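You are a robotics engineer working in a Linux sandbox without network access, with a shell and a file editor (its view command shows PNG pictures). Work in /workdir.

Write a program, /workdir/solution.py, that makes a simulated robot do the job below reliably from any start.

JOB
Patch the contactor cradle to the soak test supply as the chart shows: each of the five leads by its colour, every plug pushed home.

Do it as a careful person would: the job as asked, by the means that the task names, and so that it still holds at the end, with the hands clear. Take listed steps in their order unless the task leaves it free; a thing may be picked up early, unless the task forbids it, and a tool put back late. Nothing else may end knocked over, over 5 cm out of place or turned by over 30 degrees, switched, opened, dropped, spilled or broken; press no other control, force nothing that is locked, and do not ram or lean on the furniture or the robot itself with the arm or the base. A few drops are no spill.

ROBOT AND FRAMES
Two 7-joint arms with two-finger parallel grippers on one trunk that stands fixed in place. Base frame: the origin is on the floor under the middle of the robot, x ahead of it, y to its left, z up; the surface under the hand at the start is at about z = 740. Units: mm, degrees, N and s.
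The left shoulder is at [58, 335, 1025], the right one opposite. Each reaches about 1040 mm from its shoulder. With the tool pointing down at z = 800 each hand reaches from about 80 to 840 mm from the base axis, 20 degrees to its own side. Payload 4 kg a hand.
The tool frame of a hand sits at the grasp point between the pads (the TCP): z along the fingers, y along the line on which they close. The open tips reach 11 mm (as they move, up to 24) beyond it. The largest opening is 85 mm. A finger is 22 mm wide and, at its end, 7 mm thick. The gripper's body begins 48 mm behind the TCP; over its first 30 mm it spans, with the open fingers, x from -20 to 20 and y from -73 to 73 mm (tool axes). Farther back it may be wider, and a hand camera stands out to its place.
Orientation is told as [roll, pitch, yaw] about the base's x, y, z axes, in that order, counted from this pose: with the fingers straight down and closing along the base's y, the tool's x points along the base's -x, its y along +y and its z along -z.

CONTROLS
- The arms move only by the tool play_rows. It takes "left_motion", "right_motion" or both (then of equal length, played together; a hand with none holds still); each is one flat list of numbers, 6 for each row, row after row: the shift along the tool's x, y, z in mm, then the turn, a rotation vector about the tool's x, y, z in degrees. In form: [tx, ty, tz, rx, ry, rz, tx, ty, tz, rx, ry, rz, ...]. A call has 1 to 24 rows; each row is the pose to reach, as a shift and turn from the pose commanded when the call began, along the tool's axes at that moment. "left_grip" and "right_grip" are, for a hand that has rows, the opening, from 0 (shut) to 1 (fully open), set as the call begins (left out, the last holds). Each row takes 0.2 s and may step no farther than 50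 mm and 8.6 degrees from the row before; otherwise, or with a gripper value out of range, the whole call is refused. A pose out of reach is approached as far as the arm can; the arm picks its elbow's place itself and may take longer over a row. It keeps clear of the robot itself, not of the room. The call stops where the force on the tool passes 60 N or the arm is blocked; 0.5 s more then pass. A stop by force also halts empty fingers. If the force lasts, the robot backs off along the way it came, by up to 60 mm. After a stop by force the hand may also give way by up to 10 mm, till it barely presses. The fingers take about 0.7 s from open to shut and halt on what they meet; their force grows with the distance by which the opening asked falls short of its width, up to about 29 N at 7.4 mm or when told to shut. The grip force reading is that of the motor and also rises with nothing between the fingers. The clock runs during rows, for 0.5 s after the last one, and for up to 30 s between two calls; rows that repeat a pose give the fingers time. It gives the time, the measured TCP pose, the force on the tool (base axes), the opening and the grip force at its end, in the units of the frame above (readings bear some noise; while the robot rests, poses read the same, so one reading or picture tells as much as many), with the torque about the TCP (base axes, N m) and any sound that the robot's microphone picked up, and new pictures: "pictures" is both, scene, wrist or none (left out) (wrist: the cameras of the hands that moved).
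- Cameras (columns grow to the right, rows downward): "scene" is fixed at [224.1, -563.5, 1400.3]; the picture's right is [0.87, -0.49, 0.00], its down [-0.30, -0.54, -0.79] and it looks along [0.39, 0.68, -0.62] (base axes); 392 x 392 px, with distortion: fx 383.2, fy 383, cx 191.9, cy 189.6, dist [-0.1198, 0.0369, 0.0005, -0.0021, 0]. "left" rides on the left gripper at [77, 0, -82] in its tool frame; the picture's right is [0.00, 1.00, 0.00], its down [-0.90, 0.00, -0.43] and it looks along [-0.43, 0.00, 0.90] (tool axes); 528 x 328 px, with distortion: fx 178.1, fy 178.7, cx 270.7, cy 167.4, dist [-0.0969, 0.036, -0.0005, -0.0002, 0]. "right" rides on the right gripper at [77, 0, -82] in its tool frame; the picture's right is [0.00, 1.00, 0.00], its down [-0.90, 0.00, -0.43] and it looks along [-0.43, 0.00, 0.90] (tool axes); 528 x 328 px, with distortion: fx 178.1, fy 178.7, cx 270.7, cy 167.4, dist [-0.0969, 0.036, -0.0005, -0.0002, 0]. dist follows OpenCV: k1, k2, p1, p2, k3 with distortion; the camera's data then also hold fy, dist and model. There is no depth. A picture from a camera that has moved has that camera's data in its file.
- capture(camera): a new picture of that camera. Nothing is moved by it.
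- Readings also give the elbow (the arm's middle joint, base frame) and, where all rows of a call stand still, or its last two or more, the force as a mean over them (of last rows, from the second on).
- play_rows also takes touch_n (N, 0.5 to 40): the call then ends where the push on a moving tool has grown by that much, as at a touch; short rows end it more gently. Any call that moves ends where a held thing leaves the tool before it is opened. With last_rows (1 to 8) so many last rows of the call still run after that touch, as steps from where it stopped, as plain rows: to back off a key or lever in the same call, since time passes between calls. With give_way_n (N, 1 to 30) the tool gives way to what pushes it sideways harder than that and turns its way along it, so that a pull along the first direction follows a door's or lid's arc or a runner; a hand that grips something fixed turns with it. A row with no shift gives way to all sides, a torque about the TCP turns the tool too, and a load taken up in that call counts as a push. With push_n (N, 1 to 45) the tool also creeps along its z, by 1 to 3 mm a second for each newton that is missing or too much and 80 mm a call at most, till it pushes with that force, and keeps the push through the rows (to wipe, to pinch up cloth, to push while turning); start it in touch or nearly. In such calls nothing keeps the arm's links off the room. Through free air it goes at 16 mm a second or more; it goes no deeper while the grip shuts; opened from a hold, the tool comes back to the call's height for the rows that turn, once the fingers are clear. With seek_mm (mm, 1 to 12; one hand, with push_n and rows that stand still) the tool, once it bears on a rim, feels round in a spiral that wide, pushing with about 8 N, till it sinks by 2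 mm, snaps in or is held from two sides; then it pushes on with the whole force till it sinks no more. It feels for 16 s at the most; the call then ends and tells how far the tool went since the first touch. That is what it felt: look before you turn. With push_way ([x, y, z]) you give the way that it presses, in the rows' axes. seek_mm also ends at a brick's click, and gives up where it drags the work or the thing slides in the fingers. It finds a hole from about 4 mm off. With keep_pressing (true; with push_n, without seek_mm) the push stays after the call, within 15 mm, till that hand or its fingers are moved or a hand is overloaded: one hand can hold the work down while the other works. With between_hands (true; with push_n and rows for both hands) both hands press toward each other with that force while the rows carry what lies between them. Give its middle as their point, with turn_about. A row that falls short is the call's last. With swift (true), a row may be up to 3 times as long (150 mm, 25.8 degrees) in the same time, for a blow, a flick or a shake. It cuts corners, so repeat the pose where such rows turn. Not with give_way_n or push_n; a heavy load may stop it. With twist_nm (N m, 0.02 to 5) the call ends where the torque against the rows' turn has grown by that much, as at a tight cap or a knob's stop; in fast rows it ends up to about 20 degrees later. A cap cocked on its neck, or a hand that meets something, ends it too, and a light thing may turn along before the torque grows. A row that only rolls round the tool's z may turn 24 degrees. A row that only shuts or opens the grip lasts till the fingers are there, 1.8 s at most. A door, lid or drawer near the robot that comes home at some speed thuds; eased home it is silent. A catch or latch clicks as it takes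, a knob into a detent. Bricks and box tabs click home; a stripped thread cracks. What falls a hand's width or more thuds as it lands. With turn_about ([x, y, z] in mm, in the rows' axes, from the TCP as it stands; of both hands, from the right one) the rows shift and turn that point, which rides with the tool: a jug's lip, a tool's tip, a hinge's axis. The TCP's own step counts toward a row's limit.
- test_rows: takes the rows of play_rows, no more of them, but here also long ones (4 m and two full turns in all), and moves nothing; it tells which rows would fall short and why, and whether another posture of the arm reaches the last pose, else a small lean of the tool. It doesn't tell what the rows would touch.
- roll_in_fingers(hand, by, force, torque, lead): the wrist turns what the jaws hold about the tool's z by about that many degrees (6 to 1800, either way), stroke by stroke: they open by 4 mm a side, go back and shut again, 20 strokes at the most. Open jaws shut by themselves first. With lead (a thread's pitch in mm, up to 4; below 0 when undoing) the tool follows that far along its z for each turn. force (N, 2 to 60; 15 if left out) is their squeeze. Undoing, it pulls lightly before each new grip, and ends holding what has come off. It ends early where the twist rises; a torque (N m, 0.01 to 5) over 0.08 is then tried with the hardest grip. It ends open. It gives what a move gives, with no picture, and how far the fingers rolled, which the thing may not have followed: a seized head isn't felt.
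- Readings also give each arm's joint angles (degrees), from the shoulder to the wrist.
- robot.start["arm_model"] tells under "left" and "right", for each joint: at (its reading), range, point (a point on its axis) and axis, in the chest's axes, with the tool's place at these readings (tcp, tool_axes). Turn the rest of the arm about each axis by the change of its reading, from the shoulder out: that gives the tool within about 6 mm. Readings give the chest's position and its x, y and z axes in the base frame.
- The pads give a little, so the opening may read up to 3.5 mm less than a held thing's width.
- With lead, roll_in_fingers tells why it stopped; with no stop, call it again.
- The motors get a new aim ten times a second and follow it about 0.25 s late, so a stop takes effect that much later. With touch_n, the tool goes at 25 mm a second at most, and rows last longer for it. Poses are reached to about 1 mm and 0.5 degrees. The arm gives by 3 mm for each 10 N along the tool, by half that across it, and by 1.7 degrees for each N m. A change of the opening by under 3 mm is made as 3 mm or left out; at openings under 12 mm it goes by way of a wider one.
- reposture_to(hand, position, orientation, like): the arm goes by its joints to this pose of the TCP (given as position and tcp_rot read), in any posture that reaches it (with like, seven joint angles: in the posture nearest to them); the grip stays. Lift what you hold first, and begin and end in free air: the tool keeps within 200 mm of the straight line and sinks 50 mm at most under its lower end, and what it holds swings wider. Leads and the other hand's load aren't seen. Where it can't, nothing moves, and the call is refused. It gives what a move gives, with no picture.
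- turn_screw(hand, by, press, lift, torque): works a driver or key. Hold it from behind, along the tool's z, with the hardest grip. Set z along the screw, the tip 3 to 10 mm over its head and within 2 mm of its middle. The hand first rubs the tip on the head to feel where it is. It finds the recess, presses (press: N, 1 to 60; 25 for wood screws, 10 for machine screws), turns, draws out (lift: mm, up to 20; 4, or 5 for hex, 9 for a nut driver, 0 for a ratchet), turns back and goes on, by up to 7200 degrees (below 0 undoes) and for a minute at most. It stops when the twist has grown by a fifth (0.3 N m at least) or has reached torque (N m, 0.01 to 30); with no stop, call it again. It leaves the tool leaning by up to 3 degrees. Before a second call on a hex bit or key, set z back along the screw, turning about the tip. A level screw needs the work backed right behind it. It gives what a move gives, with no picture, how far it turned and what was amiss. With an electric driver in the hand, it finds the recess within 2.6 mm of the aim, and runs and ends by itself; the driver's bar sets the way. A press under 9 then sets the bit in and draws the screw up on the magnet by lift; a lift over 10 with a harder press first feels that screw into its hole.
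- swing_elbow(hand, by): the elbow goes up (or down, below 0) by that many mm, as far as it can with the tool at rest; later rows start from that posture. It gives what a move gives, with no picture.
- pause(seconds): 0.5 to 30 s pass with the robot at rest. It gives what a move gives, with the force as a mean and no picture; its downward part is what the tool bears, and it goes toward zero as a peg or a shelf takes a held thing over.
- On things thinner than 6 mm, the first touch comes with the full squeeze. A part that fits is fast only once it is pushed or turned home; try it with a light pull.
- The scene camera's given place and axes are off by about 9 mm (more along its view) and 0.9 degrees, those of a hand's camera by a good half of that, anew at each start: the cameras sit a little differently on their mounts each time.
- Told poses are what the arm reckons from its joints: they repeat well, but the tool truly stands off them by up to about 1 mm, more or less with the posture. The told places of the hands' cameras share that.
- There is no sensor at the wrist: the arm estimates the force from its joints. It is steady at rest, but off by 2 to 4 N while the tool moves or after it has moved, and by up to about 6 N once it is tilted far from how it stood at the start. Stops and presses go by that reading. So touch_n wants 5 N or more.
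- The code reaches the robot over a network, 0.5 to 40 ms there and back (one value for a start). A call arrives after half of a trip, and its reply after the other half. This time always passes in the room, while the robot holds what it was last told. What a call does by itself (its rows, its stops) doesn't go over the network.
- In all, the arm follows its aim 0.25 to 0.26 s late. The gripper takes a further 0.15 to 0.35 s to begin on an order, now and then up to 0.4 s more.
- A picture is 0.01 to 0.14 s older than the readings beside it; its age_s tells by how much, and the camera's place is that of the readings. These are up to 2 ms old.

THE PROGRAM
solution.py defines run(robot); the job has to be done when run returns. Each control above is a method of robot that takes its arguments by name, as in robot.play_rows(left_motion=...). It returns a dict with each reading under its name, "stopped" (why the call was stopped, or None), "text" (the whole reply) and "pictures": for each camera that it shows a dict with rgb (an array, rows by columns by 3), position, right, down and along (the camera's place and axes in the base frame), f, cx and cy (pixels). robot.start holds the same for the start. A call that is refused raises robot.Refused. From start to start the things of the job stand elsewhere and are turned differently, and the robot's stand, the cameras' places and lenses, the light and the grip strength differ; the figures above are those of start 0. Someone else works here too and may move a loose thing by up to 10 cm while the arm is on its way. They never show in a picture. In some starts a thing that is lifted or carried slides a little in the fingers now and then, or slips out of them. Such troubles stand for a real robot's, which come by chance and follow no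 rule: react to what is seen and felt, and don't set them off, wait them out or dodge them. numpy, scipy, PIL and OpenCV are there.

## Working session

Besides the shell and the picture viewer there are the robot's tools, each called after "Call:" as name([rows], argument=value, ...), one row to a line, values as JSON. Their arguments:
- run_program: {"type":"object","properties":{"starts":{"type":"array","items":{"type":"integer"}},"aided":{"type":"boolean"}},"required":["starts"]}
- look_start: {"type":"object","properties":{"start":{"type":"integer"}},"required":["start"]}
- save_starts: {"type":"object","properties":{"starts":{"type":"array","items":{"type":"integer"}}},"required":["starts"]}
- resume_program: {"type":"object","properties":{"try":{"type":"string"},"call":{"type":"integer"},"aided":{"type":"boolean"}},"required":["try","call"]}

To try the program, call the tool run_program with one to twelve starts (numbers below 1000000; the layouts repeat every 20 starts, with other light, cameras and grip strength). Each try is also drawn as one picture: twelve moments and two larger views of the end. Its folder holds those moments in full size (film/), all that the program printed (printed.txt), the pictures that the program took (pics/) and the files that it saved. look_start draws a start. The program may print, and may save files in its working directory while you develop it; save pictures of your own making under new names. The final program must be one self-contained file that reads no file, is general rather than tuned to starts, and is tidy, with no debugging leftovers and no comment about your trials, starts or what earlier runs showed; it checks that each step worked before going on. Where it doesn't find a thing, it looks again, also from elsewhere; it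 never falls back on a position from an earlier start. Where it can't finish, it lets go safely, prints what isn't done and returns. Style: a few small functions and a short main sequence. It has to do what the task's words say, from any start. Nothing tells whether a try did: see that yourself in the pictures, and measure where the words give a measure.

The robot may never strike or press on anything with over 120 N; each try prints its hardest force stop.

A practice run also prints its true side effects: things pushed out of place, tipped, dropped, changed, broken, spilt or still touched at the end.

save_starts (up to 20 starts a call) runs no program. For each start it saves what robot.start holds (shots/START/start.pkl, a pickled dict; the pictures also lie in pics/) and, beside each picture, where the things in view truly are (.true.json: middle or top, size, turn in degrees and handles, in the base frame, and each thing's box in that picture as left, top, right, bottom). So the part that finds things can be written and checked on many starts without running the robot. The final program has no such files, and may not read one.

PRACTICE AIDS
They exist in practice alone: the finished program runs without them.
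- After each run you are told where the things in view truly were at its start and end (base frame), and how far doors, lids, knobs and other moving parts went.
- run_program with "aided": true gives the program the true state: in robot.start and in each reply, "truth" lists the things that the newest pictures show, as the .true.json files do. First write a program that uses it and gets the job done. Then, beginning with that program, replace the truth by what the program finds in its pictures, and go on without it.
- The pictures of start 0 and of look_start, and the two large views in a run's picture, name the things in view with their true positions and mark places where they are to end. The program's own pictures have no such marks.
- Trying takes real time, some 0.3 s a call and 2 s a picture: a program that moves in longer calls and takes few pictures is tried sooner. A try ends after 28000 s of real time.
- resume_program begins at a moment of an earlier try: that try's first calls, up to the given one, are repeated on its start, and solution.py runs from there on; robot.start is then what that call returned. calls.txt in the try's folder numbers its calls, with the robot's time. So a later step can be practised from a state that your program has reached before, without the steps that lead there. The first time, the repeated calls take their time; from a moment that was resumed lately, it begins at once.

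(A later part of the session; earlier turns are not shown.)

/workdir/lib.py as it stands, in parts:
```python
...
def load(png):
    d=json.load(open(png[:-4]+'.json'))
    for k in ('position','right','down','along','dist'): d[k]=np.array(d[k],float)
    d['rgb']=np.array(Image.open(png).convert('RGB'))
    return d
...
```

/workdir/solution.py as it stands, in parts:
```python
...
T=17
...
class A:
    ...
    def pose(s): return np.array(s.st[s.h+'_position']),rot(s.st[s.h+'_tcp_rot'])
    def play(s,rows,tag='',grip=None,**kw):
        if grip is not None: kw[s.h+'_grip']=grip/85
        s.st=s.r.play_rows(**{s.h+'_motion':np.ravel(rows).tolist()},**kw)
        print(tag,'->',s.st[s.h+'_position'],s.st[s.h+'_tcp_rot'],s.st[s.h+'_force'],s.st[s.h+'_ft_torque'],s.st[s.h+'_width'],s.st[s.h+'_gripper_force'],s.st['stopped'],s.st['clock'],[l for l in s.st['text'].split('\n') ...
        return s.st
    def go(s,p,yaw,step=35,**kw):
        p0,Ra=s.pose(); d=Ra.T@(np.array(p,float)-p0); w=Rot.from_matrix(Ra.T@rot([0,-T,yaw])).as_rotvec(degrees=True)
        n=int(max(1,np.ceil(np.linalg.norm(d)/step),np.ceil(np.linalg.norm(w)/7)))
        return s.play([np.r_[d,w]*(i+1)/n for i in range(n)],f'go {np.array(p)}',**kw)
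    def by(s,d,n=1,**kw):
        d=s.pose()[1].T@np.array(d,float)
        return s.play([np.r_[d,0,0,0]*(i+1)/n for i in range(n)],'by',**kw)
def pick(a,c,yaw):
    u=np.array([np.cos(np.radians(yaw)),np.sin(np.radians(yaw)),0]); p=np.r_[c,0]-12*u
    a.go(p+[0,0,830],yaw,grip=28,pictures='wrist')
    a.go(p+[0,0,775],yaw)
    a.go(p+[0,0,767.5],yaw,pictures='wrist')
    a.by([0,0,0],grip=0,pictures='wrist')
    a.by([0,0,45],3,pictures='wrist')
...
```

View /workdir/v/a.png

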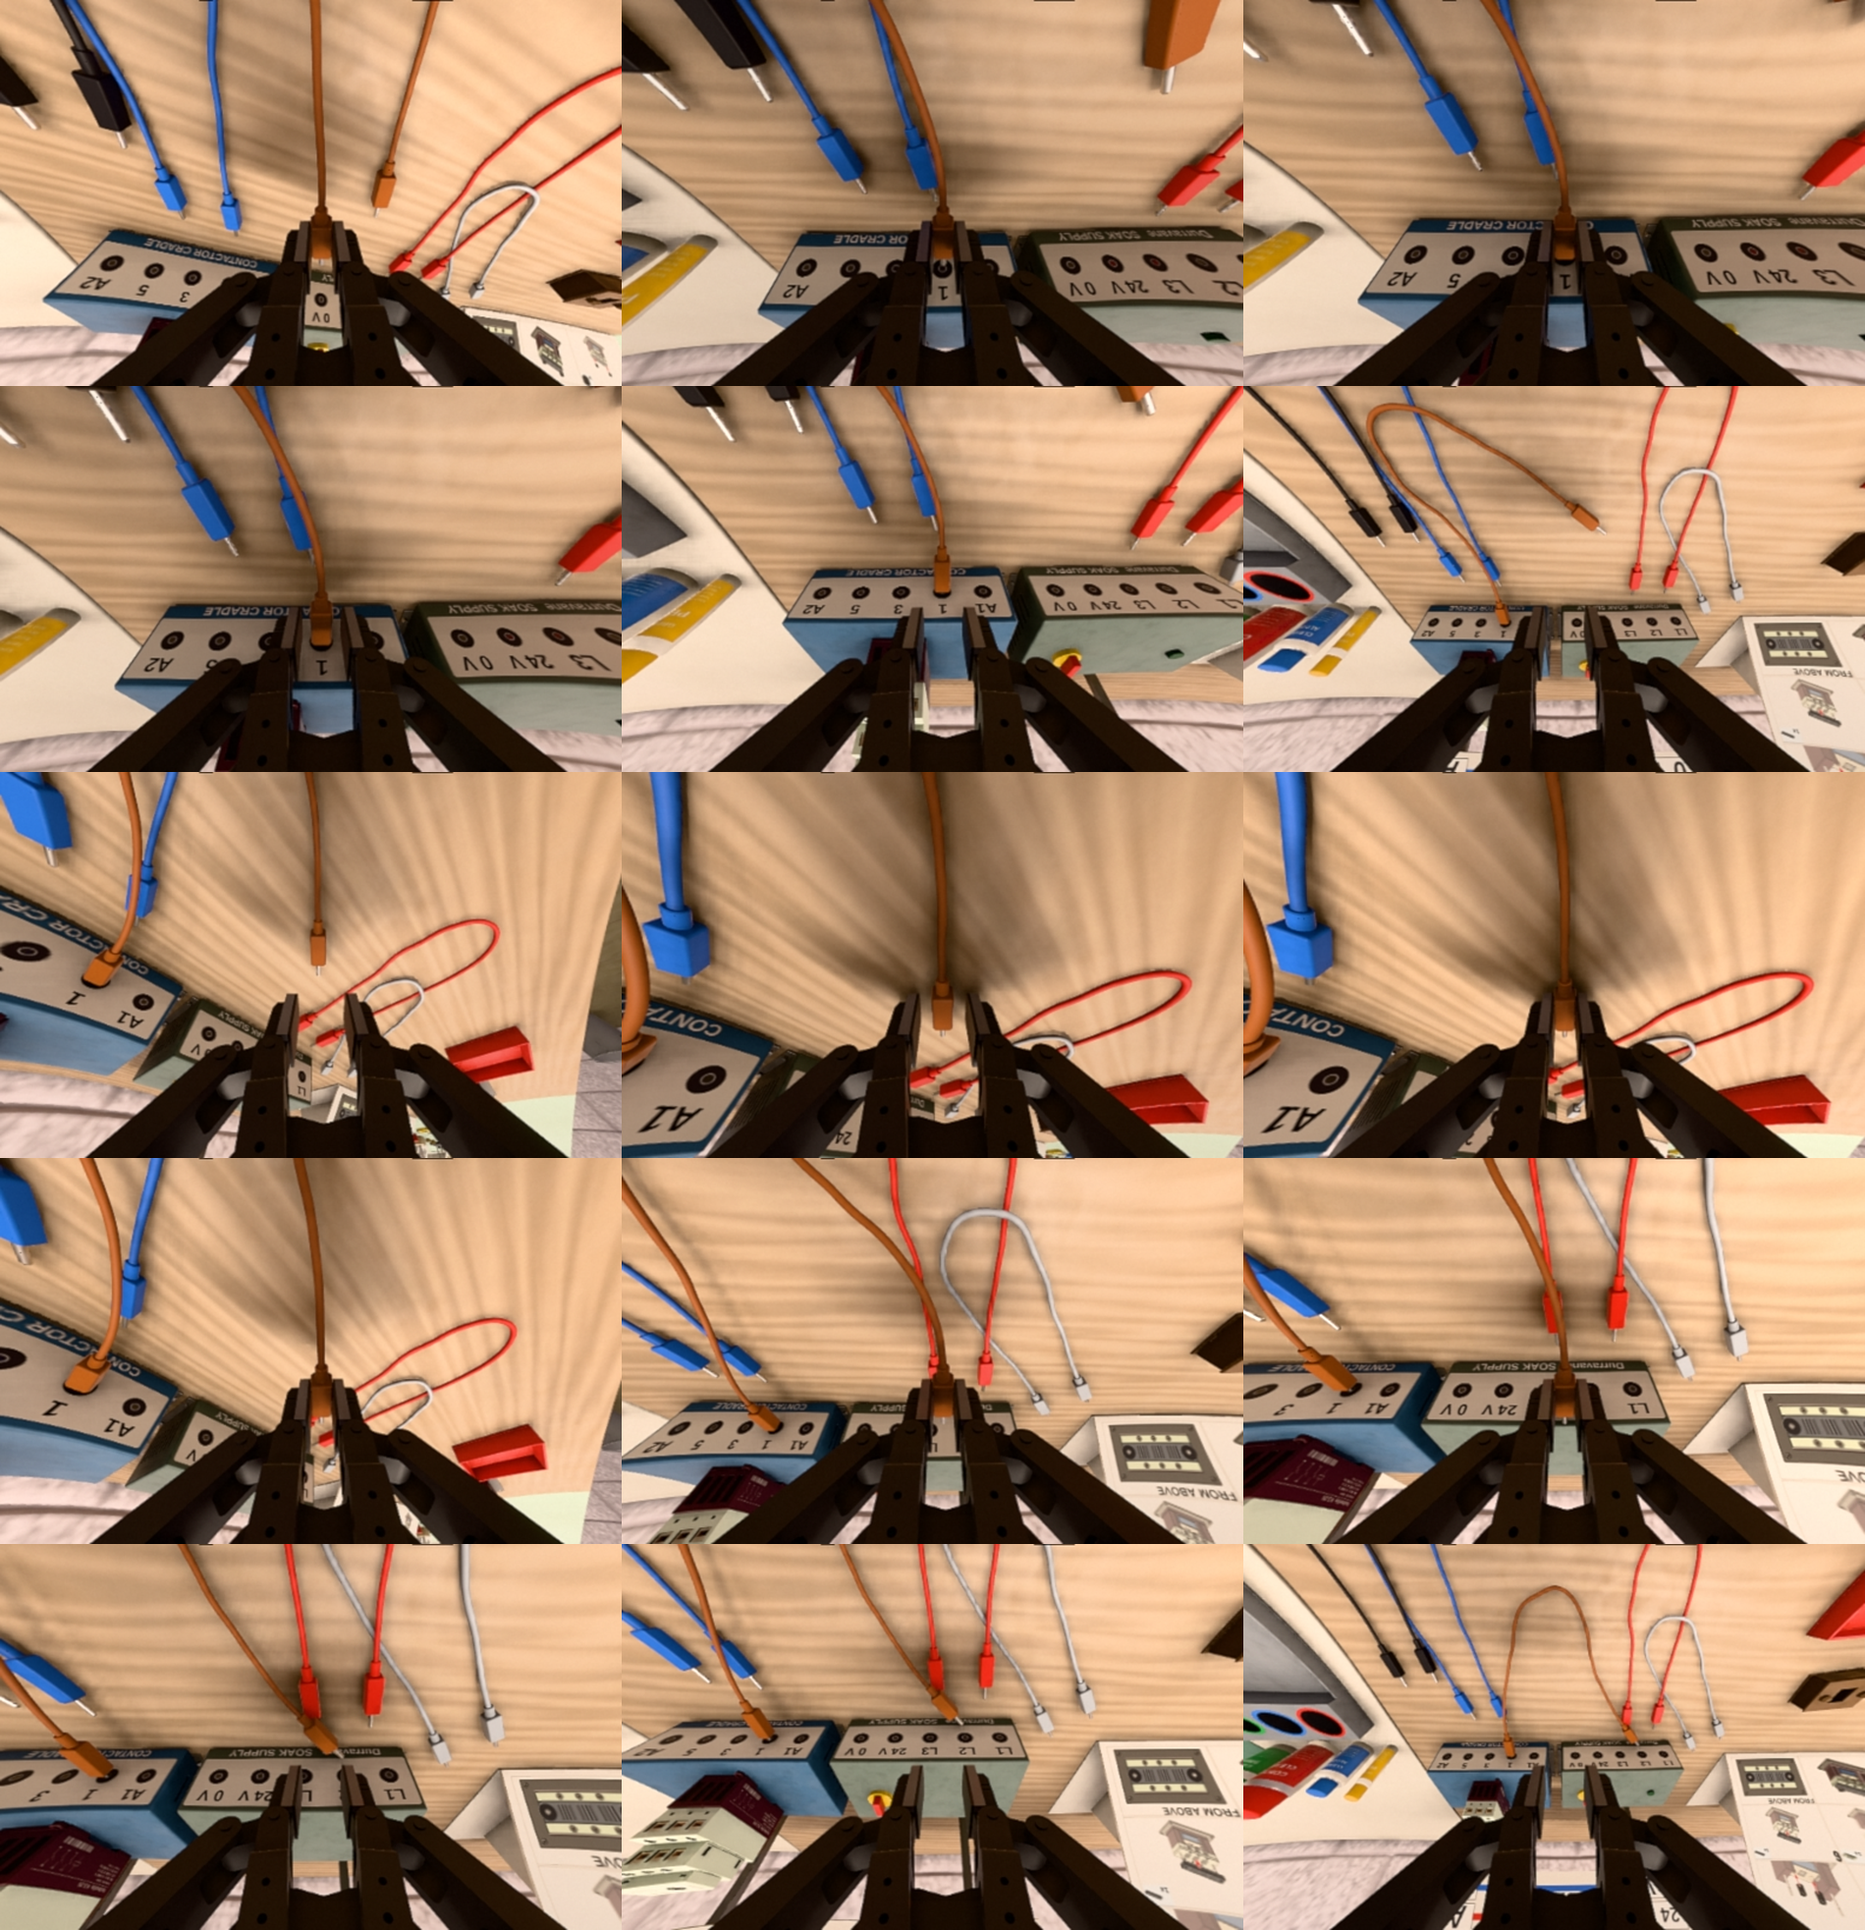

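```bash
cd /workdir; python3 - <<'E'
s=open('solution.py').read()
s=s[:s.index('def run')]
s+='''
def tr(a,c,name='brown plug'):
    ts=[t for t in a.st['truth'] if t['name']==name]
    t=min(ts,key=lambda t:np.hypot(*(np.array(t['centre'][:2])-c))); print('   TRUE',t['centre'],t['yaw'],t['tilt']); return t
def run(robot):
    l=A(robot,'left'); l.go([330,560,1080],0)
    a=A(robot,'right')
    a.go([480,0,900],0)
    pick(a,[468,19],21)
    z=778+21
    a.go([535,-34,z],0)
    for dy,dz in [(2,0),(-3,0),(0,2.5),(0,-2.5),(4,0)]:
        a.go([547,-34+dy,z+dz],0)
        a.by([14,0,0],7,touch_n=8)
        a.by([-14,0,0],2)
    a.go([547,-34,z],0,pictures='wrist'); tr(a,[560,-34])
    a.by([14,0,0],7,touch_n=8)
    for i in range(14):
        a.by([2,0,0])
        if a.st['right_force'][0]<-42: break
    a.by([0,0,0],pictures='wrist');tr(a,[560,-34])
    a.by([0,0,0],grip=24,pictures='wrist')
    a.by([-10,0,50],3,pictures='wrist');tr(a,[560,-34])
    a.go([450,50,900],0,pictures='both')
    t=tr(a,[451,64])
    pick(a,t['centre'][:2],t['yaw']+90)
    a.go([480,150,z+30],0)
    a.go([535,210,z+2],0);a.go([548,209,z+3],0,pictures='wrist');tr(a,[560,210])
    way=(a.pose()[1].T@[1,0,0]).tolist()
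    a.play([[0]*6]*3,'seek',push_n=35,seek_mm=4,push_way=way,pictures='wrist');tr(a,[560,210])
    a.by([0,0,0],grip=24,pictures='wrist')
    a.by([-10,0,50],3,pictures='wrist');tr(a,[560,210])
    a.go([450,50,950],0,pictures='both')
'''
s=s.replace("s.st[s.h+'_ft_torque'],","")
open('solution.py','w').write(s)
E
```

```text
(no output)
```

Call:
run_program(starts=[0], aided=true)

```text
start 0: the program ran to its end; ended at 76 s after 55 calls; force stops 0; side effects: none; picture: runs/004_start0/film.png
truly, at the start (base frame, mm): brown lead middle [340.0, -3.0, 743.0]; brown plug middle [451.0, 64.0, 746.0], turned -69.0 degrees; brown plug middle [468.0, 19.0, 746.0], turned -69.0 degrees; black lead middle [325.0, -160.0, 744.0]; black plug middle [451.0, -127.0, 747.0], turned -86.0 degrees; black plug middle [455.0, -174.0, 746.0], turned -86.0 degrees; grey lead middle [481.0, 217.0, 744.0]; grey plug middle [570.0, 313.0, 746.0], turned -54.0 degrees; grey plug middle [599.0, 274.0, 746.0], turned -54.0 degrees; red lead middle [414.0, 162.0, 743.0]; red plug middle [540.0, 195.0, 747.0], turned -85.0 degrees; red plug middle [544.0, 148.0, 746.0], turned -85.0 degrees; blue lead middle [395.0, -96.0, 743.0]; blue plug middle [524.0, -45.0, 746.0], turned -77.0 degrees; blue plug middle [517.0, -95.0, 746.0], turned -76.0 degrees; grease pen middle [610.0, -270.0, 795.0], turned -90.0 degrees
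truly, at the end (base frame, mm): brown lead middle [471.0, 89.0, 759.0]; brown plug middle [582.0, 212.0, 778.0], turned -90.0 degrees; brown plug middle [582.0, -34.0, 778.0], turned -90.0 degrees; black lead middle [325.0, -160.0, 744.0]; black plug middle [451.0, -127.0, 747.0], turned -86.0 degrees; black plug middle [455.0, -174.0, 746.0], turned -86.0 degrees; grey lead middle [481.0, 217.0, 744.0]; grey plug middle [570.0, 313.0, 746.0], turned -54.0 degrees; grey plug middle [599.0, 274.0, 746.0], turned -54.0 degrees; red lead middle [414.0, 162.0, 743.0]; red plug middle [540.0, 195.0, 747.0], turned -85.0 degrees; red plug middle [544.0, 148.0, 746.0], turned -85.0 degrees; blue lead middle [395.0, -96.0, 743.0]; blue plug middle [524.0, -45.0, 746.0], turned -77.0 degrees; blue plug middle [517.0, -95.0, 746.0], turned -76.0 degrees; black thumb nut middle [440.0, 539.0, 855.0], turned -90.0 degrees
.6, 799.9] [-0.7, -16.3, 0.3] [-19.8, -2.8, 8.6] 12.7 28.7 None 42.1 []
by -> [570.4, -33.5, 799.9] [-0.8, -16.1, 0.3] [-21.9, -3.8, 9.5] 12.7 29.0 None 42.8 []
by -> [570.7, -33.5, 799.6] [-0.9, -15.8, 0.3] [-25.0, -4.4, 10.3] 12.7 28.8 None 43.5 []
by -> [570.8, -33.5, 799.6] [-1.0, -15.4, 0.4] [-28.7, -4.6, 10.2] 12.7 28.5 None 44.2 []
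by -> [570.9, -33.5, 799.6] [-1.0, -15.3, 0.4] [-29.9, -4.3, 10.5] 12.7 28.7 None 44.9 []
by -> [570.9, -33.5, 799.6] [-1.0, -15.3, 0.4] [-29.9, -4.3, 10.5] 12.7 28.9 None 45.6 []
   TRUE [582.0, -34.0, 778.0] -90.0 90
by -> [571.1, -33.0, 799.3] [-0.9, -15.2, 0.4] [0.1, 0.3, 1.0] 23.9 0.0 None 47.5 []
by -> [577.5, -35.3, 849.3] [-0.2, -17.1, 0.0] [1.0, -0.5, 0.2] 23.9 0.0 None 48.6 []
   TRUE [582.0, -34.0, 778.0] -90.0 90
go [450  50 900] -> [449.3, 50.8, 899.7] [-0.1, -17.0, -0.1] [0.3, 0.2, 0.3] 23.9 0.2 None 50.2 []
   TRUE [461.0, 83.0, 746.0] -39.0 90
go [453.4  73.7 830. ] -> [454.3, 74.4, 830.2] [0.1, -17.1, 51.3] [1.5, 1.9, 1.0] 28.1 0.1 None 52.3 []
go [453.4  73.7 775. ] -> [453.2, 73.0, 774.9] [0.1, -17.2, 50.7] [0.3, 0.9, -0.1] 28.1 0.1 None 53.3 []
go [453.4  73.7 767.5] -> [453.4, 74.2, 767.1] [0.0, -16.6, 50.8] [0.7, 0.7, -0.2] 28.1 0.2 None 54.0 []
by -> [453.2, 74.2, 767.2] [0.0, -16.6, 50.8] [0.8, 1.0, 0.4] 12.7 28.8 None 55.1 []
by -> [452.7, 73.3, 812.8] [0.0, -16.6, 50.8] [0.3, 0.5, -0.9] 12.7 28.7 None 56.2 []
go [480 150 829] -> [480.1, 150.2, 828.8] [-0.1, -17.1, 0.4] [1.3, -1.4, -0.2] 13.3 29.0 None 58.3 []
go [535 210 801] -> [535.4, 209.9, 801.7] [0.2, -17.1, -0.1] [0.1, -0.4, 0.4] 13.3 28.5 None 60.1 []
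go [548 209 802] -> [547.4, 209.0, 802.0] [0.1, -17.0, -0.1] [0.6, 0.0, -1.3] 13.3 29.0 None 60.8 []
   TRUE [559.0, 209.0, 781.0] -90.0 90
seek -> [577.6, 212.5, 799.0] [-0.8, -6.4, 0.3] [-2.0, -1.0, -1.4] 12.7 29.3 stopped in row 3 (right hand): it sank and bears again, or is held from two sides; the commanded pose is now the measured one 70.1 ['the right tool went since the first touch: [23.4, 2.5, -3.5]', 'heard: snap', 'stopped in row 3 (right hand): it sank and bears again, or is held from two sides; the commanded pose is now the measured one']
   TRUE [582.0, 212.0, 778.0] -90.0 90
by -> [577.4, 213.0, 797.9] [-0.8, -6.4, 0.3] [-0.1, -0.5, 0.6] 23.9 0.0 None 72.0 []
by -> [567.7, 212.7, 847.4] [-0.8, -6.4, 0.3] [1.2, 0.1, -0.6] 23.9 0.2 None 73.1 []
   TRUE [582.0, 212.0, 778.0] -90.0 90
go [450  50 950] -> [449.8, 50.4, 950.0] [-0.1, -17.2, 0.0] [0.9, 0.1, -0.5] 23.9 0.1 None 76.3 []
```

```bash
cd /workdir; head -48 runs/004_start0/printed.txt | cut -c1-150
```

```text
go [ 330  560 1080] -> [331.1, 559.4, 1080.7] [0.0, -17.1, -0.2] [1.5, -0.2, -1.4] 85.3 0.0 None 5.5 []
go [480   0 900] -> [480.3, -0.2, 899.6] [0.1, -16.9, 0.1] [0.8, -0.2, -0.1] 85.3 0.0 None 7.4 []
go [456.8  14.7 830. ] -> [456.9, 14.0, 830.7] [0.0, -17.2, 20.8] [1.1, 1.4, -0.5] 28.1 0.1 None 9.0 []
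go [456.8  14.7 775. ] -> [455.7, 15.2, 774.2] [-0.1, -16.9, 21.2] [0.4, -0.1, 0.0] 28.1 0.0 None 9.9 []
go [456.8  14.7 767.5] -> [457.3, 14.4, 767.4] [-0.2, -16.8, 21.2] [1.1, 1.2, 0.7] 28.1 0.1 None 10.6 []
by -> [457.1, 14.2, 768.3] [-0.2, -16.9, 21.2] [1.8, 1.1, 0.4] 13.3 28.9 None 11.9 []
by -> [457.4, 13.7, 812.6] [-0.2, -16.8, 21.1] [0.2, 0.5, -0.3] 13.3 29.0 None 13.0 []
go [535 -34 799] -> [535.5, -33.5, 799.1] [0.2, -16.9, 0.2] [0.2, 0.8, 0.8] 12.7 28.7 None 14.3 []
go [547 -32 799] -> [546.0, -32.3, 799.2] [0.1, -16.9, -0.4] [0.1, 0.2, 0.0] 12.7 28.5 None 15.0 []
by -> [554.8, -32.7, 798.9] [0.0, -16.8, -0.4] [-0.4, 0.3, 0.0] 12.7 28.5 stopped in row 7 (right hand): the force on the tool changed by as much as w
by -> [540.2, -31.9, 799.5] [-0.3, -17.2, -0.3] [1.4, 0.6, 0.1] 12.7 28.3 None 18.0 []
go [547 -37 799] -> [547.7, -36.7, 798.5] [0.5, -17.0, 0.0] [-0.5, 1.0, 0.5] 12.7 29.2 None 18.7 []
by -> [554.3, -37.3, 798.0] [0.2, -16.4, 0.1] [-0.3, 1.0, 0.4] 12.7 29.0 stopped in row 7 (right hand): the force on the tool changed by as much as wa
by -> [540.5, -37.7, 798.8] [0.4, -17.2, 0.0] [0.6, 0.2, -1.0] 12.7 29.1 None 21.6 []
go [547.  -34.  801.5] -> [546.3, -34.1, 801.2] [-0.1, -16.9, 0.1] [-0.5, -0.3, -0.7] 12.7 28.8 None 22.2 []
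by -> [558.4, -33.9, 800.0] [-0.1, -16.5, 0.2] [-4.7, 1.0, -1.1] 12.7 28.9 None 24.1 []
by -> [547.3, -33.4, 801.6] [0.0, -17.0, 0.2] [0.7, 0.2, 0.1] 12.7 29.3 None 25.1 []
go [547.  -34.  796.5] -> [546.6, -34.3, 795.8] [0.0, -16.9, -0.3] [0.3, 0.9, 0.6] 12.7 28.2 None 25.8 []
by -> [553.8, -33.4, 795.9] [-0.1, -16.6, -0.1] [-0.4, -0.1, 0.2] 12.7 29.0 stopped in row 7 (right hand): the force on the tool changed by as much as
by -> [540.1, -34.2, 796.0] [-0.2, -16.6, -0.1] [0.6, 0.4, -0.8] 12.7 28.4 None 28.7 []
go [547 -30 799] -> [546.9, -29.5, 799.1] [0.0, -17.2, -0.2] [-0.4, -0.2, 0.3] 12.7 29.1 None 29.4 []
by -> [554.0, -29.7, 798.6] [-0.2, -16.8, 0.0] [-0.7, 0.4, 0.2] 12.7 28.9 stopped in row 7 (right hand): the force on the tool changed by as much as w
by -> [540.2, -29.8, 798.7] [0.3, -17.1, -0.1] [1.4, 0.2, 0.2] 12.7 28.8 None 32.4 []
go [547 -34 799] -> [547.4, -34.2, 798.7] [-0.3, -17.0, 0.0] [0.0, 0.1, 0.2] 12.7 28.5 None 33.2 []
   TRUE [560.0, -34.0, 777.0] -90.0 90
by -> [558.0, -33.7, 799.6] [-0.4, -16.9, 0.1] [-3.3, 0.3, 1.3] 12.7 28.6 None 35.1 []
by -> [559.3, -33.7, 799.6] [-0.5, -16.8, 0.1] [-6.5, -0.2, 2.3] 12.7 28.7 None 35.8 []
by -> [562.1, -33.5, 799.6] [-0.4, -16.8, 0.1] [-5.3, 0.5, 1.2] 12.7 29.2 None 36.5 []
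by -> [563.4, -33.8, 799.8] [-0.5, -16.8, 0.1] [-6.2, -0.2, 2.2] 12.7 29.4 None 37.2 []
by -> [563.9, -33.8, 799.9] [-0.5, -16.7, 0.2] [-8.8, 0.0, 2.9] 12.7 28.5 None 37.9 []
by -> [564.3, -33.5, 799.8] [-0.5, -16.7, 0.1] [-11.5, -1.3, 5.3] 12.7 29.0 None 38.6 []
by -> [564.8, -33.5, 799.9] [-0.7, -16.5, 0.1] [-14.3, -2.2, 6.8] 12.7 28.9 None 39.3 []
by -> [565.3, -33.7, 799.9] [-0.7, -16.4, 0.2] [-16.9, -1.8, 7.6] 12.7 28.5 None 40.0 []
by -> [566.0, -33.4, 800.2] [-0.7, -16.3, 0.2] [-19.5, -3.0, 8.3] 12.7 29.4 None 40.7 []
by -> [570.3, -33.5, 799.9] [-0.7, -16.4, 0.2] [-17.3, -2.1, 8.8] 12.7 28.5 None 41.4 ['heard: snap']
by -> [570.3, -33.6, 799.9] [-0.7, -16.3, 0.3] [-19.8, -2.8, 8.6] 12.7 28.7 None 42.1 []
by -> [570.4, -33.5, 799.9] [-0.8, -16.1, 0.3] [-21.9, -3.8, 9.5] 12.7 29.0 None 42.8 []
by -> [570.7, -33.5, 799.6] [-0.9, -15.8, 0.3] [-25.0, -4.4, 10.3] 12.7 28.8 None 43.5 []
by -> [570.8, -33.5, 799.6] [-1.0, -15.4, 0.4] [-28.7, -4.6, 10.2] 12.7 28.5 None 44.2 []
by -> [570.9, -33.5, 799.6] [-1.0, -15.3, 0.4] [-29.9, -4.3, 10.5] 12.7 28.7 None 44.9 []
by -> [570.9, -33.5, 799.6] [-1.0, -15.3, 0.4] [-29.9, -4.3, 10.5] 12.7 28.9 None 45.6 []
   TRUE [582.0, -34.0, 778.0] -90.0 90
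by -> [571.1, -33.0, 799.3] [-0.9, -15.2, 0.4] [0.1, 0.3, 1.0] 23.9 0.0 None 47.5 []
by -> [577.5, -35.3, 849.3] [-0.2, -17.1, 0.0] [1.0, -0.5, 0.2] 23.9 0.0 None 48.6 []
   TRUE [582.0, -34.0, 778.0] -90.0 90
go [450  50 900] -> [449.3, 50.8, 899.7] [-0.1, -17.0, -0.1] [0.3, 0.2, 0.3] 23.9 0.2 None 50.2 []
   TRUE [461.0, 83.0, 746.0] -39.0 90
go [453.4  73.7 830. ] -> [454.3, 74.4, 830.2] [0.1, -17.1, 51.3] [1.5, 1.9, 1.0] 28.1 0.1 None 52.3 []
```

```bash
cd /workdir; cat > core.py <<'E'
"""Patch the contactor cradle to the soak test supply with the five leads."""
import cv2
import numpy as np
from scipy.optimize import least_squares
from scipy.spatial.transform import Rotation

# The chart: lead colour -> (supply socket, cradle socket); the sockets as labelled from left to right.
CHART = {"red": ("24 V", "A1"), "brown": ("L1", "1"), "blue": ("0 V", "A2"), "black": ("L2", "3"), "grey": ("L3", "5")}
LABELS = {"supply": ("L1", "L2", "L3", "24 V", "0 V"), "cradle": ("A1", "1", "3", "5", "A2")}

BENCH_Z = 740.0
SOCKET_PITCH, SOCKET_HEIGHT, SOCKET_DISC = 36.0, 38.0, 15.5
PLUG_HALF, PLUG_FRONT, PLUG_TIP = 6.5, 15.0, 33.0
TILT = 12.0
UP = np.array([0.0, 0.0, 1.0])


def turn(axes, *angles):
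    return Rotation.from_euler(axes, angles[0] if len(angles) == 1 else angles, degrees=True).as_matrix()


def tool_axes(yaw, tilt=TILT):
    return turn("yz", -tilt, yaw) @ np.diag([-1.0, 1.0, -1.0])


def heading(yaw):
    return turn("z", yaw)[:, 0]


class Trouble(Exception):
    pass


class View:
    """A picture with its camera model."""

    def __init__(self, picture, mount=np.zeros(6)):
        self.picture, self.rgb = picture, picture["rgb"]
        axes = np.stack([picture["right"], picture["down"], picture["along"]], 1)
        self.origin = picture["position"] + axes @ mount[:3]
        self.axes = axes @ Rotation.from_rotvec(mount[3:], degrees=True).as_matrix()
        self.matrix = np.array([[picture["f"], 0, picture["cx"]], [0, picture["fy"], picture["cy"]], [0, 0, 1]])
        self.dist = np.asarray(picture["dist"], float)

    def project(self, points):
        local = (np.asarray(points) - self.origin) @ self.axes
        depth = np.maximum(local[..., 2], 1.0)
        x, y = local[..., 0] / depth, local[..., 1] / depth
        k1, k2, p1, p2, k3 = self.dist
        r = np.minimum(x * x + y * y, 9.0)
        gain = 1 + r * (k1 + r * (k2 + r * k3))
        u = x * gain + 2 * p1 * x * y + p2 * (r + 2 * x * x)
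        v = y * gain + p1 * (r + 2 * y * y) + 2 * p2 * x * y
        return np.stack([u, v], -1) * np.diag(self.matrix)[:2] + self.matrix[:2, 2]

    def on_plane(self, pixels, point, normal):
        pixels = np.asarray(pixels, float).reshape(-1, 1, 2)
        flat = cv2.undistortPointsIter(pixels, self.matrix, self.dist, None, None, (3, 30, 1e-6))[:, 0]
        rays = np.c_[flat, np.ones(len(flat))] @ self.axes.T
        return self.origin + rays * ((point - self.origin) @ normal / (rays @ normal))[:, None]


class Hand:
    def __init__(self, robot, name):
        self.robot, self.name, self.side = robot, name, 1 if name == "left" else -1
        self.reply = robot.start
        self.aim = self.pose
        self.mount = np.zeros(6)
        self.boxes = {}

    def read(self, what):
        return np.array(self.reply[f"{self.name}_{what}"])

    @property
    def pose(self):
        return self.read("position"), turn("xyz", *self.read("tcp_rot")) @ tool_axes(0, 0)

    def move(self, position=None, axes=None, opening=None, step=35.0, **options):
        """Go in a straight line; returns whether the call ran to its end."""
        start, start_axes = self.aim
        position = start if position is None else np.asarray(position, float)
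        axes = start_axes if axes is None else axes
        twist = Rotation.from_matrix(start_axes.T @ axes).as_rotvec(degrees=True)
        whole = np.r_[start_axes.T @ (position - start), twist]
        count = int(np.ceil(max(np.linalg.norm(whole[:3]) / step, np.linalg.norm(twist) / 7, 1)))
        if count > 24:
            middle = start_axes @ Rotation.from_rotvec(twist / 2, degrees=True).as_matrix()
            return (self.move((start + position) / 2, middle, opening, step, **options)
                    and self.move(position, axes, None, step, **options))
        options[f"{self.name}_motion"] = np.outer(np.arange(1, count + 1) / count, whole).ravel().tolist()
        if opening is not None:
            options[f"{self.name}_grip"] = opening / 85.0
        self.reply = self.robot.play_rows(**options)
        self.aim = self.pose if self.reply["stopped"] else (position, axes)
        DEBUG(self, position)
        return not self.reply["stopped"]

    def look(self):
        reply = self.robot.capture(camera=self.name)
        SHOT(self, reply)
        return View(reply["pictures"][self.name], self.mount)

    def park(self):
        self.move(np.r_[self.aim[0][:2], max(self.aim[0][2], 900.0)])
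        self.move([330, 520 * self.side, 1030], tool_axes(0, 0), step=45)


def dark_discs(view):
    """Outlines of the dark ellipses on a light ground."""
    grey = view.rgb.astype(np.float32).mean(2)
    ground = cv2.morphologyEx(grey, cv2.MORPH_CLOSE, cv2.getStructuringElement(cv2.MORPH_ELLIPSE, (31, 31)))
    fine = cv2.resize(grey / (ground + 1), None, fx=4, fy=4, interpolation=cv2.INTER_CUBIC)
    found = []
    for outline in cv2.findContours((fine < 0.58).astype(np.uint8), cv2.RETR_LIST, cv2.CHAIN_APPROX_NONE)[0]:
        if 40 < len(outline) < 500 and cv2.contourArea(outline, True) < 0:
            centre, size, angle = cv2.fitEllipse(outline)
            radius = np.linalg.norm((outline[:, 0] - centre) @ turn("z", angle)[:2, :2] / size * 2, axis=1)
            if radius.std() < 0.05:
                found.append((outline[:, 0] + 0.5) / 4 - 0.5)
    return found


def disc_centre(view, outline, point, normal):
    """The middle of an outline laid on an upright face, if it has a socket's size there."""
    across = np.cross(UP, normal)
    offset = view.on_plane(outline, point, normal) - point
    (a, b), size, _ = cv2.fitEllipse(np.c_[offset @ across, offset[:, 2]].astype(np.float32))
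    return point + a * across + b * UP if np.abs(np.array(size) - SOCKET_DISC).max() < 3 else None


def box_sockets(box):
    """The five sockets, left to right, of a box given as x, y, z of the middle one and the yaw of a plug in it."""
    return box[:3] + np.outer(np.arange(2, -3, -1) * SOCKET_PITCH, heading(box[3] + 90))


def find_boxes(view):
    """Rows of five sockets, told apart by the colour of the band below them."""
    outlines = dark_discs(view)
    level = UP * (BENCH_Z + SOCKET_HEIGHT)
    points = np.array([view.on_plane(o.mean(0), level, UP)[0] for o in outlines]).reshape(-1, 3)
    boxes = {}
    for left in points:
        for right in points:
            span = left - right
            if span[1] < 100 or abs(np.linalg.norm(span) - 4 * SOCKET_PITCH) > 14:
                continue
            box = np.r_[(left + right) / 2, np.degrees(np.arctan2(-span[0], span[1]))]
            gaps = np.linalg.norm(np.linspace(left, right, 5)[:, None] - points, axis=2)
            if gaps.min(1).max() > 4 or any(disc_centre(view, outlines[i], points[i], heading(box[3])) is None
                                            for i in gaps.argmin(1)):
                continue
            band = view.project(np.linspace(left, right, 40) - 30 * UP).astype(np.float32)
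            red, green, blue = np.percentile(cv2.remap(view.rgb, band[None], None, cv2.INTER_LINEAR)[0], 30, axis=0)
            boxes["cradle" if blue > green + 2 else "supply"] = box
    return boxes


def search_boxes(hand):
    boxes = {}
    for x, y in ((420, 0), (420, -130), (420, 130), (370, 0), (460, -60), (460, 60)):
        hand.move([x, y, 900], tool_axes(0, 25), 85)
        boxes.update(find_boxes(hand.look()))
        if len(boxes) == 2:
            return boxes
    raise Trouble("the sockets were not found")


def sight_sockets(view, boxes, within):
    seen = []
    outlines = dark_discs(view)
    for name, box in boxes.items():
        for outline in outlines:
            centre = disc_centre(view, outline, box[:3], heading(box[3]))
            if centre is not None:
                gaps = np.linalg.norm(box_sockets(box) - centre, axis=1)
                if gaps.min() < within:
                    seen.append((name, gaps.argmin(), view.project(centre)))
    return seen


def survey(hand, boxes):
    """Fit the boxes' places and the camera's seat on this hand to views from several sides."""
    middle = np.mean(list(boxes.values()), axis=0)
    sights = []
    for back, aside, height, yaw, tilt in ((110, -90, 75, 30, 12), (100, -60, 45, 0, 25), (90, 0, 90, 0, 0),
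                                           (100, 60, 45, 0, 25), (110, 90, 75, -30, 12), (80, 0, 45, 0, 12)):
        place = middle[:3] + turn("z", middle[3]) @ [-back, aside, height]
        place[1] = hand.side * max(hand.side * place[1], -130)
        hand.move(place, tool_axes(middle[3] + yaw, tilt), 85)
        view = hand.look()
        sights.append((view.picture, sight_sockets(view, boxes, 14)))

    def unpack(values):
        return values[:6], dict(zip(boxes, values[6:].reshape(-1, 4)))

    def errors(values):
        mount, guess = unpack(values)
        sockets = {name: box_sockets(box) for name, box in guess.items()}
        out = [mount / [8, 8, 8, 1, 1, 1]]
        for picture, seen in sights:
            view = View(picture, mount)
            out += [view.project(sockets[name][index]) - pixel for name, index, pixel in seen]
        return np.concatenate(out)

    fit = least_squares(errors, np.r_[np.zeros(6), np.ravel(list(boxes.values()))], loss="soft_l1")
    hand.mount, hand.boxes = unpack(fit.x)
    print("SURVEY", hand.name, hand.mount.round(2), hand.boxes, [len(s) for _, s in sights], fit.fun.std())


def socket_pose(hand, label):
    for name, labels in LABELS.items():
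        if label in labels:
            box = hand.boxes[name]
            return box_sockets(box)[labels.index(label)], box[3]
E
cat > aided.py <<'E'

import pickle
np.set_printoptions(precision=1, suppress=True, linewidth=200)
LOG=[]; TAG=['']
def DEBUG(h, p):
    r=h.reply
    print(f"  {h.name[0]} {r['clock']:.0f}s", np.array(p), '->', h.read('position'), h.read('tcp_rot'), 'F', h.read('force'), 'w', h.read('width'), h.read('gripper_force'), (r['stopped'] or '')[:70], [l for l in r['text'].split('\n') if l.startswith('heard')] or '')
def SHOT(h, reply):
    LOG.append(dict(tag=TAG[0], hand=h.name, pic=reply['pictures'][h.name], truth=reply.get('truth'), mount=h.mount, pose=h.pose, width=h.read('width'), boxes=h.boxes))
def plugs(colour):
    out=[]
    for t in LOG[-1]['truth']:
        if t['name']==colour+' plug' and t['centre'][2]<768:
            yaw=t['yaw']+90; out.append((np.array(t['centre'])-4*heading(yaw),yaw,t))
    return out
def strain(h,p,yaw):
    w=np.r_[p[:2],p[2]+20]-310*tool_axes(yaw)[:,2]
    return np.linalg.norm(w-[58,335*h.side,1025])
def run(robot):
    hands=[Hand(robot,n) for n in ('left','right')]
    try:
        hands[0].park()
        TAG[0]='search'; boxes=search_boxes(hands[1]); print(boxes)
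        TAG[0]='survey'; survey(hands[1],boxes); hands[1].park()
        hands[0].move([400,150,930],tool_axes(0)); survey(hands[0],boxes)
        h=hands[0]
        mid=np.mean(list(boxes.values()),axis=0)
        for colour,labels in CHART.items():
            todo=list(labels)
            for k in range(2):
                TAG[0]='over'
                ps=[]
                for dy in (0,):
                    h.move([mid[0]-140,h.side*max(h.side*(mid[1]+dy),-130),930],tool_axes(0,0),85); h.look(); ps=plugs(colour)
                if not ps: print('NOT SEEN',colour); continue
                p,yaw,t,label=min([(p,yaw,t,l) for p,yaw,t in ps for l in todo],key=lambda c:np.linalg.norm(c[0]-socket_pose(h,c[3])[0]))
                todo.remove(label)
                s,syaw=socket_pose(h,label)
                cost=lambda g:max(strain(g,p,yaw),strain(g,s-20*heading(syaw),syaw))
                g=min(hands,key=lambda g:cost(g)-(25 if g is h else 0))
                print('JOB',colour,label,t,g.name,cost(g))
                if g is not h: h.park(); h=g; h.move([400,150*h.side,930],tool_axes(0))
                s,syaw=socket_pose(h,label)
                u=heading(yaw)
                TAG[0]='hover'
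                h.move(np.r_[p[:2]-7*u[:2],880],tool_axes(yaw),22); h.look()
                h.move(np.r_[p[:2]-7*u[:2],830]); h.look()
                c=plugs(colour)
                if c: p,yaw,t=min(c,key=lambda c:np.linalg.norm(c[0]-p)); u=heading(yaw)
                h.move(np.r_[p[:2]-7*u[:2],790],tool_axes(yaw))
                h.move(np.r_[p[:2]-7*u[:2],767.5],step=6,touch_n=8)
                TAG[0]='down'; h.look()
                h.move(opening=0)
                P,R=h.pose
                tip=R.T@(np.r_[(P+40*u)[:2],746.5]-P)
                if abs(h.read('width')-13)>1.5: print('BADGRIP',colour,label,h.read('width'))
                h.move(h.aim[0]+60*UP,step=20)
                TAG[0]='lifted'; h.look()
                R=tool_axes(syaw); n=heading(syaw)
                at=lambda gap: s-gap*n-R@tip
                h.move(at(45)+35*UP,R,step=25,touch_n=None) if 0 else h.move(at(45)+35*UP,R,step=25)
                h.move(at(20)); TAG[0]='aim'; h.look()
                print('   HELD',[t for t in LOG[-1]['truth'] if t['name']==colour+' plug' and np.linalg.norm(t['centre']-h.pose[0])<50], s-49*n)
                h.move(at(4))
                ok=h.move(at(-6),step=2,touch_n=9)
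                snapped=False
                for i in range(14):
                    h.move(h.aim[0]+4*n,step=2)
                    if 'snap' in h.reply['text']: snapped=True; break
                    if -h.read('force')@n>36: break
                print('RESULT',colour,label,ok,snapped,'depth',(h.pose[0]+h.pose[1]@tip-s))
                h.move(*h.pose)
                h.move(opening=21)
                h.move(h.aim[0]+70*UP-15*n); TAG[0]='after'; h.look()
                h.move(h.aim[0]+50*UP-30*n)
        TAG[0]='end'
        h.move([mid[0]-140,h.side*max(h.side*mid[1],-130),930],tool_axes(0,0),85); h.look()
        h.park()
    finally:
        pickle.dump(LOG,open('log.pkl','wb'))
E
cat core.py aided.py > solution.py
```

```text
(no output)
```

Call:
run_program(starts=[0], aided=true)

```text
start 0: the program crashed; ended at 16 s after 14 calls; force stops 0; side effects: none; picture: runs/005_start0/film.png
truly, at the start (base frame, mm): brown lead middle [340.0, -3.0, 743.0]; brown plug middle [451.0, 64.0, 746.0], turned -69.0 degrees; brown plug middle [468.0, 19.0, 746.0], turned -69.0 degrees; black lead middle [325.0, -160.0, 744.0]; black plug middle [451.0, -127.0, 747.0], turned -86.0 degrees; black plug middle [455.0, -174.0, 746.0], turned -86.0 degrees; grey lead middle [481.0, 217.0, 744.0]; grey plug middle [570.0, 313.0, 746.0], turned -54.0 degrees; grey plug middle [599.0, 274.0, 746.0], turned -54.0 degrees; red lead middle [414.0, 162.0, 743.0]; red plug middle [540.0, 195.0, 747.0], turned -85.0 degrees; red plug middle [544.0, 148.0, 746.0], turned -85.0 degrees; blue lead middle [395.0, -96.0, 743.0]; blue plug middle [524.0, -45.0, 746.0], turned -77.0 degrees; blue plug middle [517.0, -95.0, 746.0], turned -76.0 degrees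; grease pen middle [610.0, -270.0, 795.0], turned -90.0 degrees
truly, at the end (base frame, mm): brown lead middle [340.0, -3.0, 743.0]; brown plug middle [451.0, 64.0, 746.0], turned -69.0 degrees; brown plug middle [468.0, 19.0, 746.0], turned -69.0 degrees; black lead middle [325.0, -160.0, 744.0]; black plug middle [451.0, -127.0, 747.0], turned -86.0 degrees; black plug middle [455.0, -174.0, 746.0], turned -86.0 degrees; grey lead middle [481.0, 217.0, 744.0]; grey plug middle [570.0, 313.0, 746.0], turned -54.0 degrees; grey plug middle [599.0, 274.0, 746.0], turned -54.0 degrees; red lead middle [414.0, 162.0, 743.0]; red plug middle [540.0, 195.0, 747.0], turned -85.0 degrees; red plug middle [544.0, 148.0, 746.0], turned -85.0 degrees; blue lead middle [395.0, -96.0, 743.0]; blue plug middle [524.0, -45.0, 746.0], turned -77.0 degrees; blue plug middle [517.0, -95.0, 746.0], turned -76.0 degrees; black thumb nut middle [440.0, 539.0, 855.0], turned -90.0 degrees
  l 1s [ 383.1  254.8 1120.4] -> [ 383.2  254.6 1120.4] [0.  0.  0.2] F [0. 0. 0.] w 85.3 0.0  
  l 4s [ 330.  520. 1030.] -> [ 330.3  520.3 1029.9] [-0.4 -0.1  0.3] F [-1.1 -1.2  0.5] w 85.3 0.1  
  r 6s [420.   0. 900.] -> [420.1  -1.3 900.5] [ -0.2 -24.9  -0.2] F [0.7 0.1 0.1] w 85.3 0.0  
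  r 8s [ 420. -130.  900.] -> [ 419.5 -131.1  900.3] [  0.2 -25.    0. ] F [-0.2  0.7 -0.3] w 85.3 0.1  
  r 11s [420. 130. 900.] -> [420.7 129.2 900.8] [  0.  -24.9   0. ] F [ 0.6 -0.7 -0.1] w 85.3 0.1  
solution.py:117: RuntimeWarning: divide by zero encountered in divide
  radius = np.linalg.norm((outline[:, 0] - centre) @ turn("z", angle)[:2, :2] / size * 2, axis=1)
  x = asanyarray(arr - arrmean)
  r 13s [370.   0. 900.] -> [370.7  -0.  899.4] [  0.  -24.9   0. ] F [ 1.   0.3 -0.6] w 85.3 0.2  
  r 14s [460. -60. 900.] -> [460.5 -59.9 899.7] [  0.  -24.9   0. ] F [-0.3  0.8  0.6] w 85.3 0.0  
  r 16s [460.  60. 900.] -> [460.3  58.8 900. ] [  0. -25.   0.] F [0.4 1.  0.4] w 85.3 0.0  
Traceback (most recent call last):
  File "solution.py", line 237, in run
    TAG[0]='search'; boxes=search_boxes(hands[1]); print(boxes)
                           ~~~~~~~~~~~~^^^^^^^^^^
  File "solution.py", line 165, in search_boxes
    raise Trouble("the sockets were not found")
<run_path>.Trouble: the sockets were not found
```

```bash
cd /workdir; ls runs; grep -E "^(JOB|RESULT|SURVEY|BAD|NOT|   HELD|\{)" runs/005_start0/printed.txt | sed "s/'size': \[13.0, 13.0, 58.0\], //; s/'foot_top_z[^}]*//; s/'name': //" | cut -c1-230
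```

```text
002_start0
003_start0
004_start0
005_start0
```

```bash
cd /workdir; cat > t2.py <<'E'
import glob,lib,numpy as np,cv2
from core import *
from PIL import Image
np.set_printoptions(precision=1,suppress=True,linewidth=200)
ims=[]
for f in sorted(glob.glob('runs/005_start0/pics/*right.png'))[1:]:
    v=View(lib.load(f)); o=dark_discs(v); im=cv2.resize(v.rgb,None,fx=3,fy=3,interpolation=cv2.INTER_CUBIC)
    for c in o: cv2.polylines(im,[(c*3+1).astype(np.int32)],True,(0,255,0))
    ims.append(im[450:750,400:1300]); print(find_boxes(v))
Image.fromarray(np.vstack(ims[:3])).save('v/a.png')
E
python3 t2.py 2>/dev/null
```

```text
{}
{'supply': array([587.6, 134.6, 778. ,   0.7])}
{'supply': array([590.6, 140.9, 778. ,   0.6])}
{}
{'supply': array([588.6, 136.9, 778. ,   0.6])}
{'supply': array([590.3, 139.4, 778. ,   0.7])}
```

View /workdir/v/a.png

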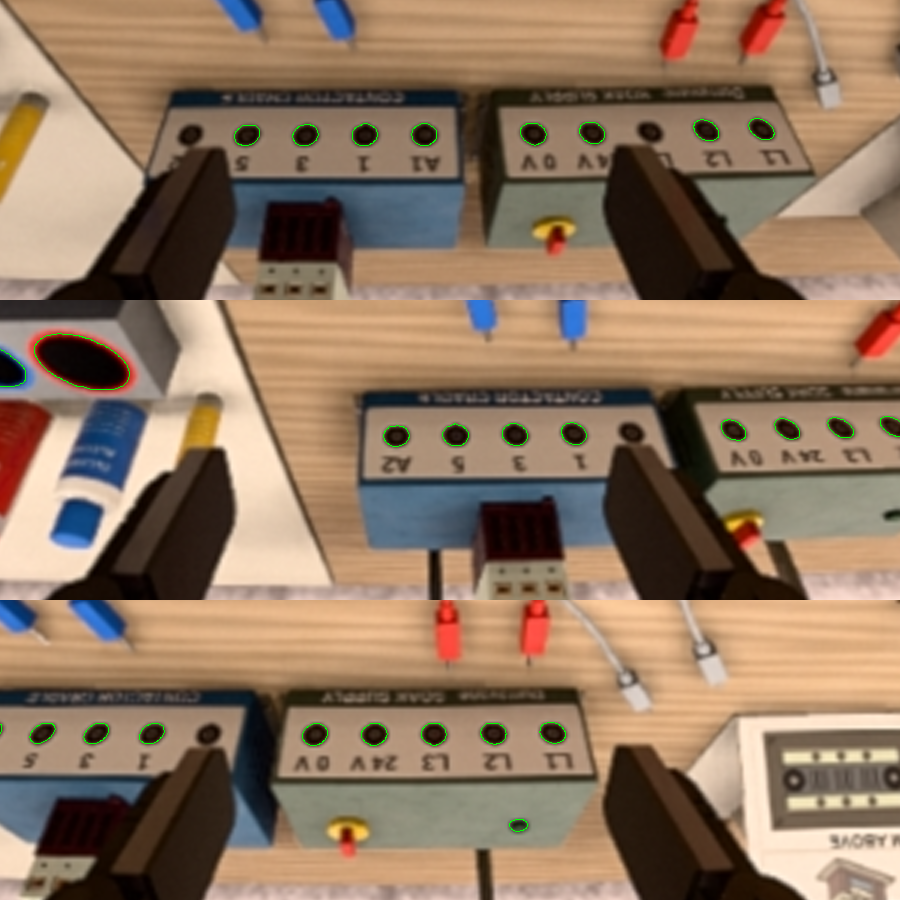

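```bash
cd /workdir; python3 - <<'E'
s=open('core.py').read()
a=s.index("    found = []\n    for outline in cv2.findContours"); b=s.index("def disc_centre")
s=s[:a]+'''    found = []
    for level in (0.55, 0.45, 0.65):
        for outline in cv2.findContours((fine < level).astype(np.uint8), cv2.RETR_LIST, cv2.CHAIN_APPROX_NONE)[0]:
            if 40 < len(outline) < 500 and cv2.contourArea(outline, True) < -150:
                centre, size, angle = cv2.fitEllipse(outline)
                offsets = (outline[:, 0] - centre) @ turn("z", angle)[:2, :2]
                outline = (outline[:, 0] + 0.5) / 4 - 0.5
                if (np.linalg.norm(offsets / np.maximum(size, 1) * 2, axis=1).std() < 0.05
                        and all(np.linalg.norm(outline.mean(0) - other.mean(0)) > 3 for other in found)):
                    found.append(outline)
    return found


'''+s[b:]
s=s.replace("hand.move([x, y, 900], tool_axes(0, 25), 85)","hand.move([x, y, 930], tool_axes(0, 28), 85)")
s=s.replace("((420, 0), (420, -130), (420, 130), (370, 0), (460, -60), (460, 60))","((440, -30), (440, -130), (440, 100), (390, 0), (470, -80), (470, 50))")
open('core.py','w').write(s)
s=open('aided.py').read()
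s=s.replace("LOG=[]; TAG=['']","LOG=[]; TAG=['']\nimport builtins\nOUT=open('log.txt','w')\ndef print(*a): builtins.print(*a,file=OUT,flush=True)")
open('aided.py','w').write(s)
E
python3 t2.py; cat core.py aided.py > solution.py
cat > show.sh <<'E'
grep -hE "^(JOB|RESULT|SURVEY|BAD|NOT|   HELD|\{)" $1/log.txt | sed "s/'size': \[13.0, 13.0, 58.0\], //; s/'foot_top_z[^}]*//; s/'name': //; s/'centre': //; s/\.0\b//g" | cut -c1-230
E
```

```text
{'supply': array([588.5, 139.1, 778. ,   0.8])}
{'supply': array([590.7, -70.1, 778. ,   0.5])}
{'supply': array([592.8, -66.9, 778. ,   0.5])}
{}
{'supply': array([588.6, 137. , 778. ,   0.6])}
{'supply': array([590.4, 139.4, 778. ,   0.7])}
```

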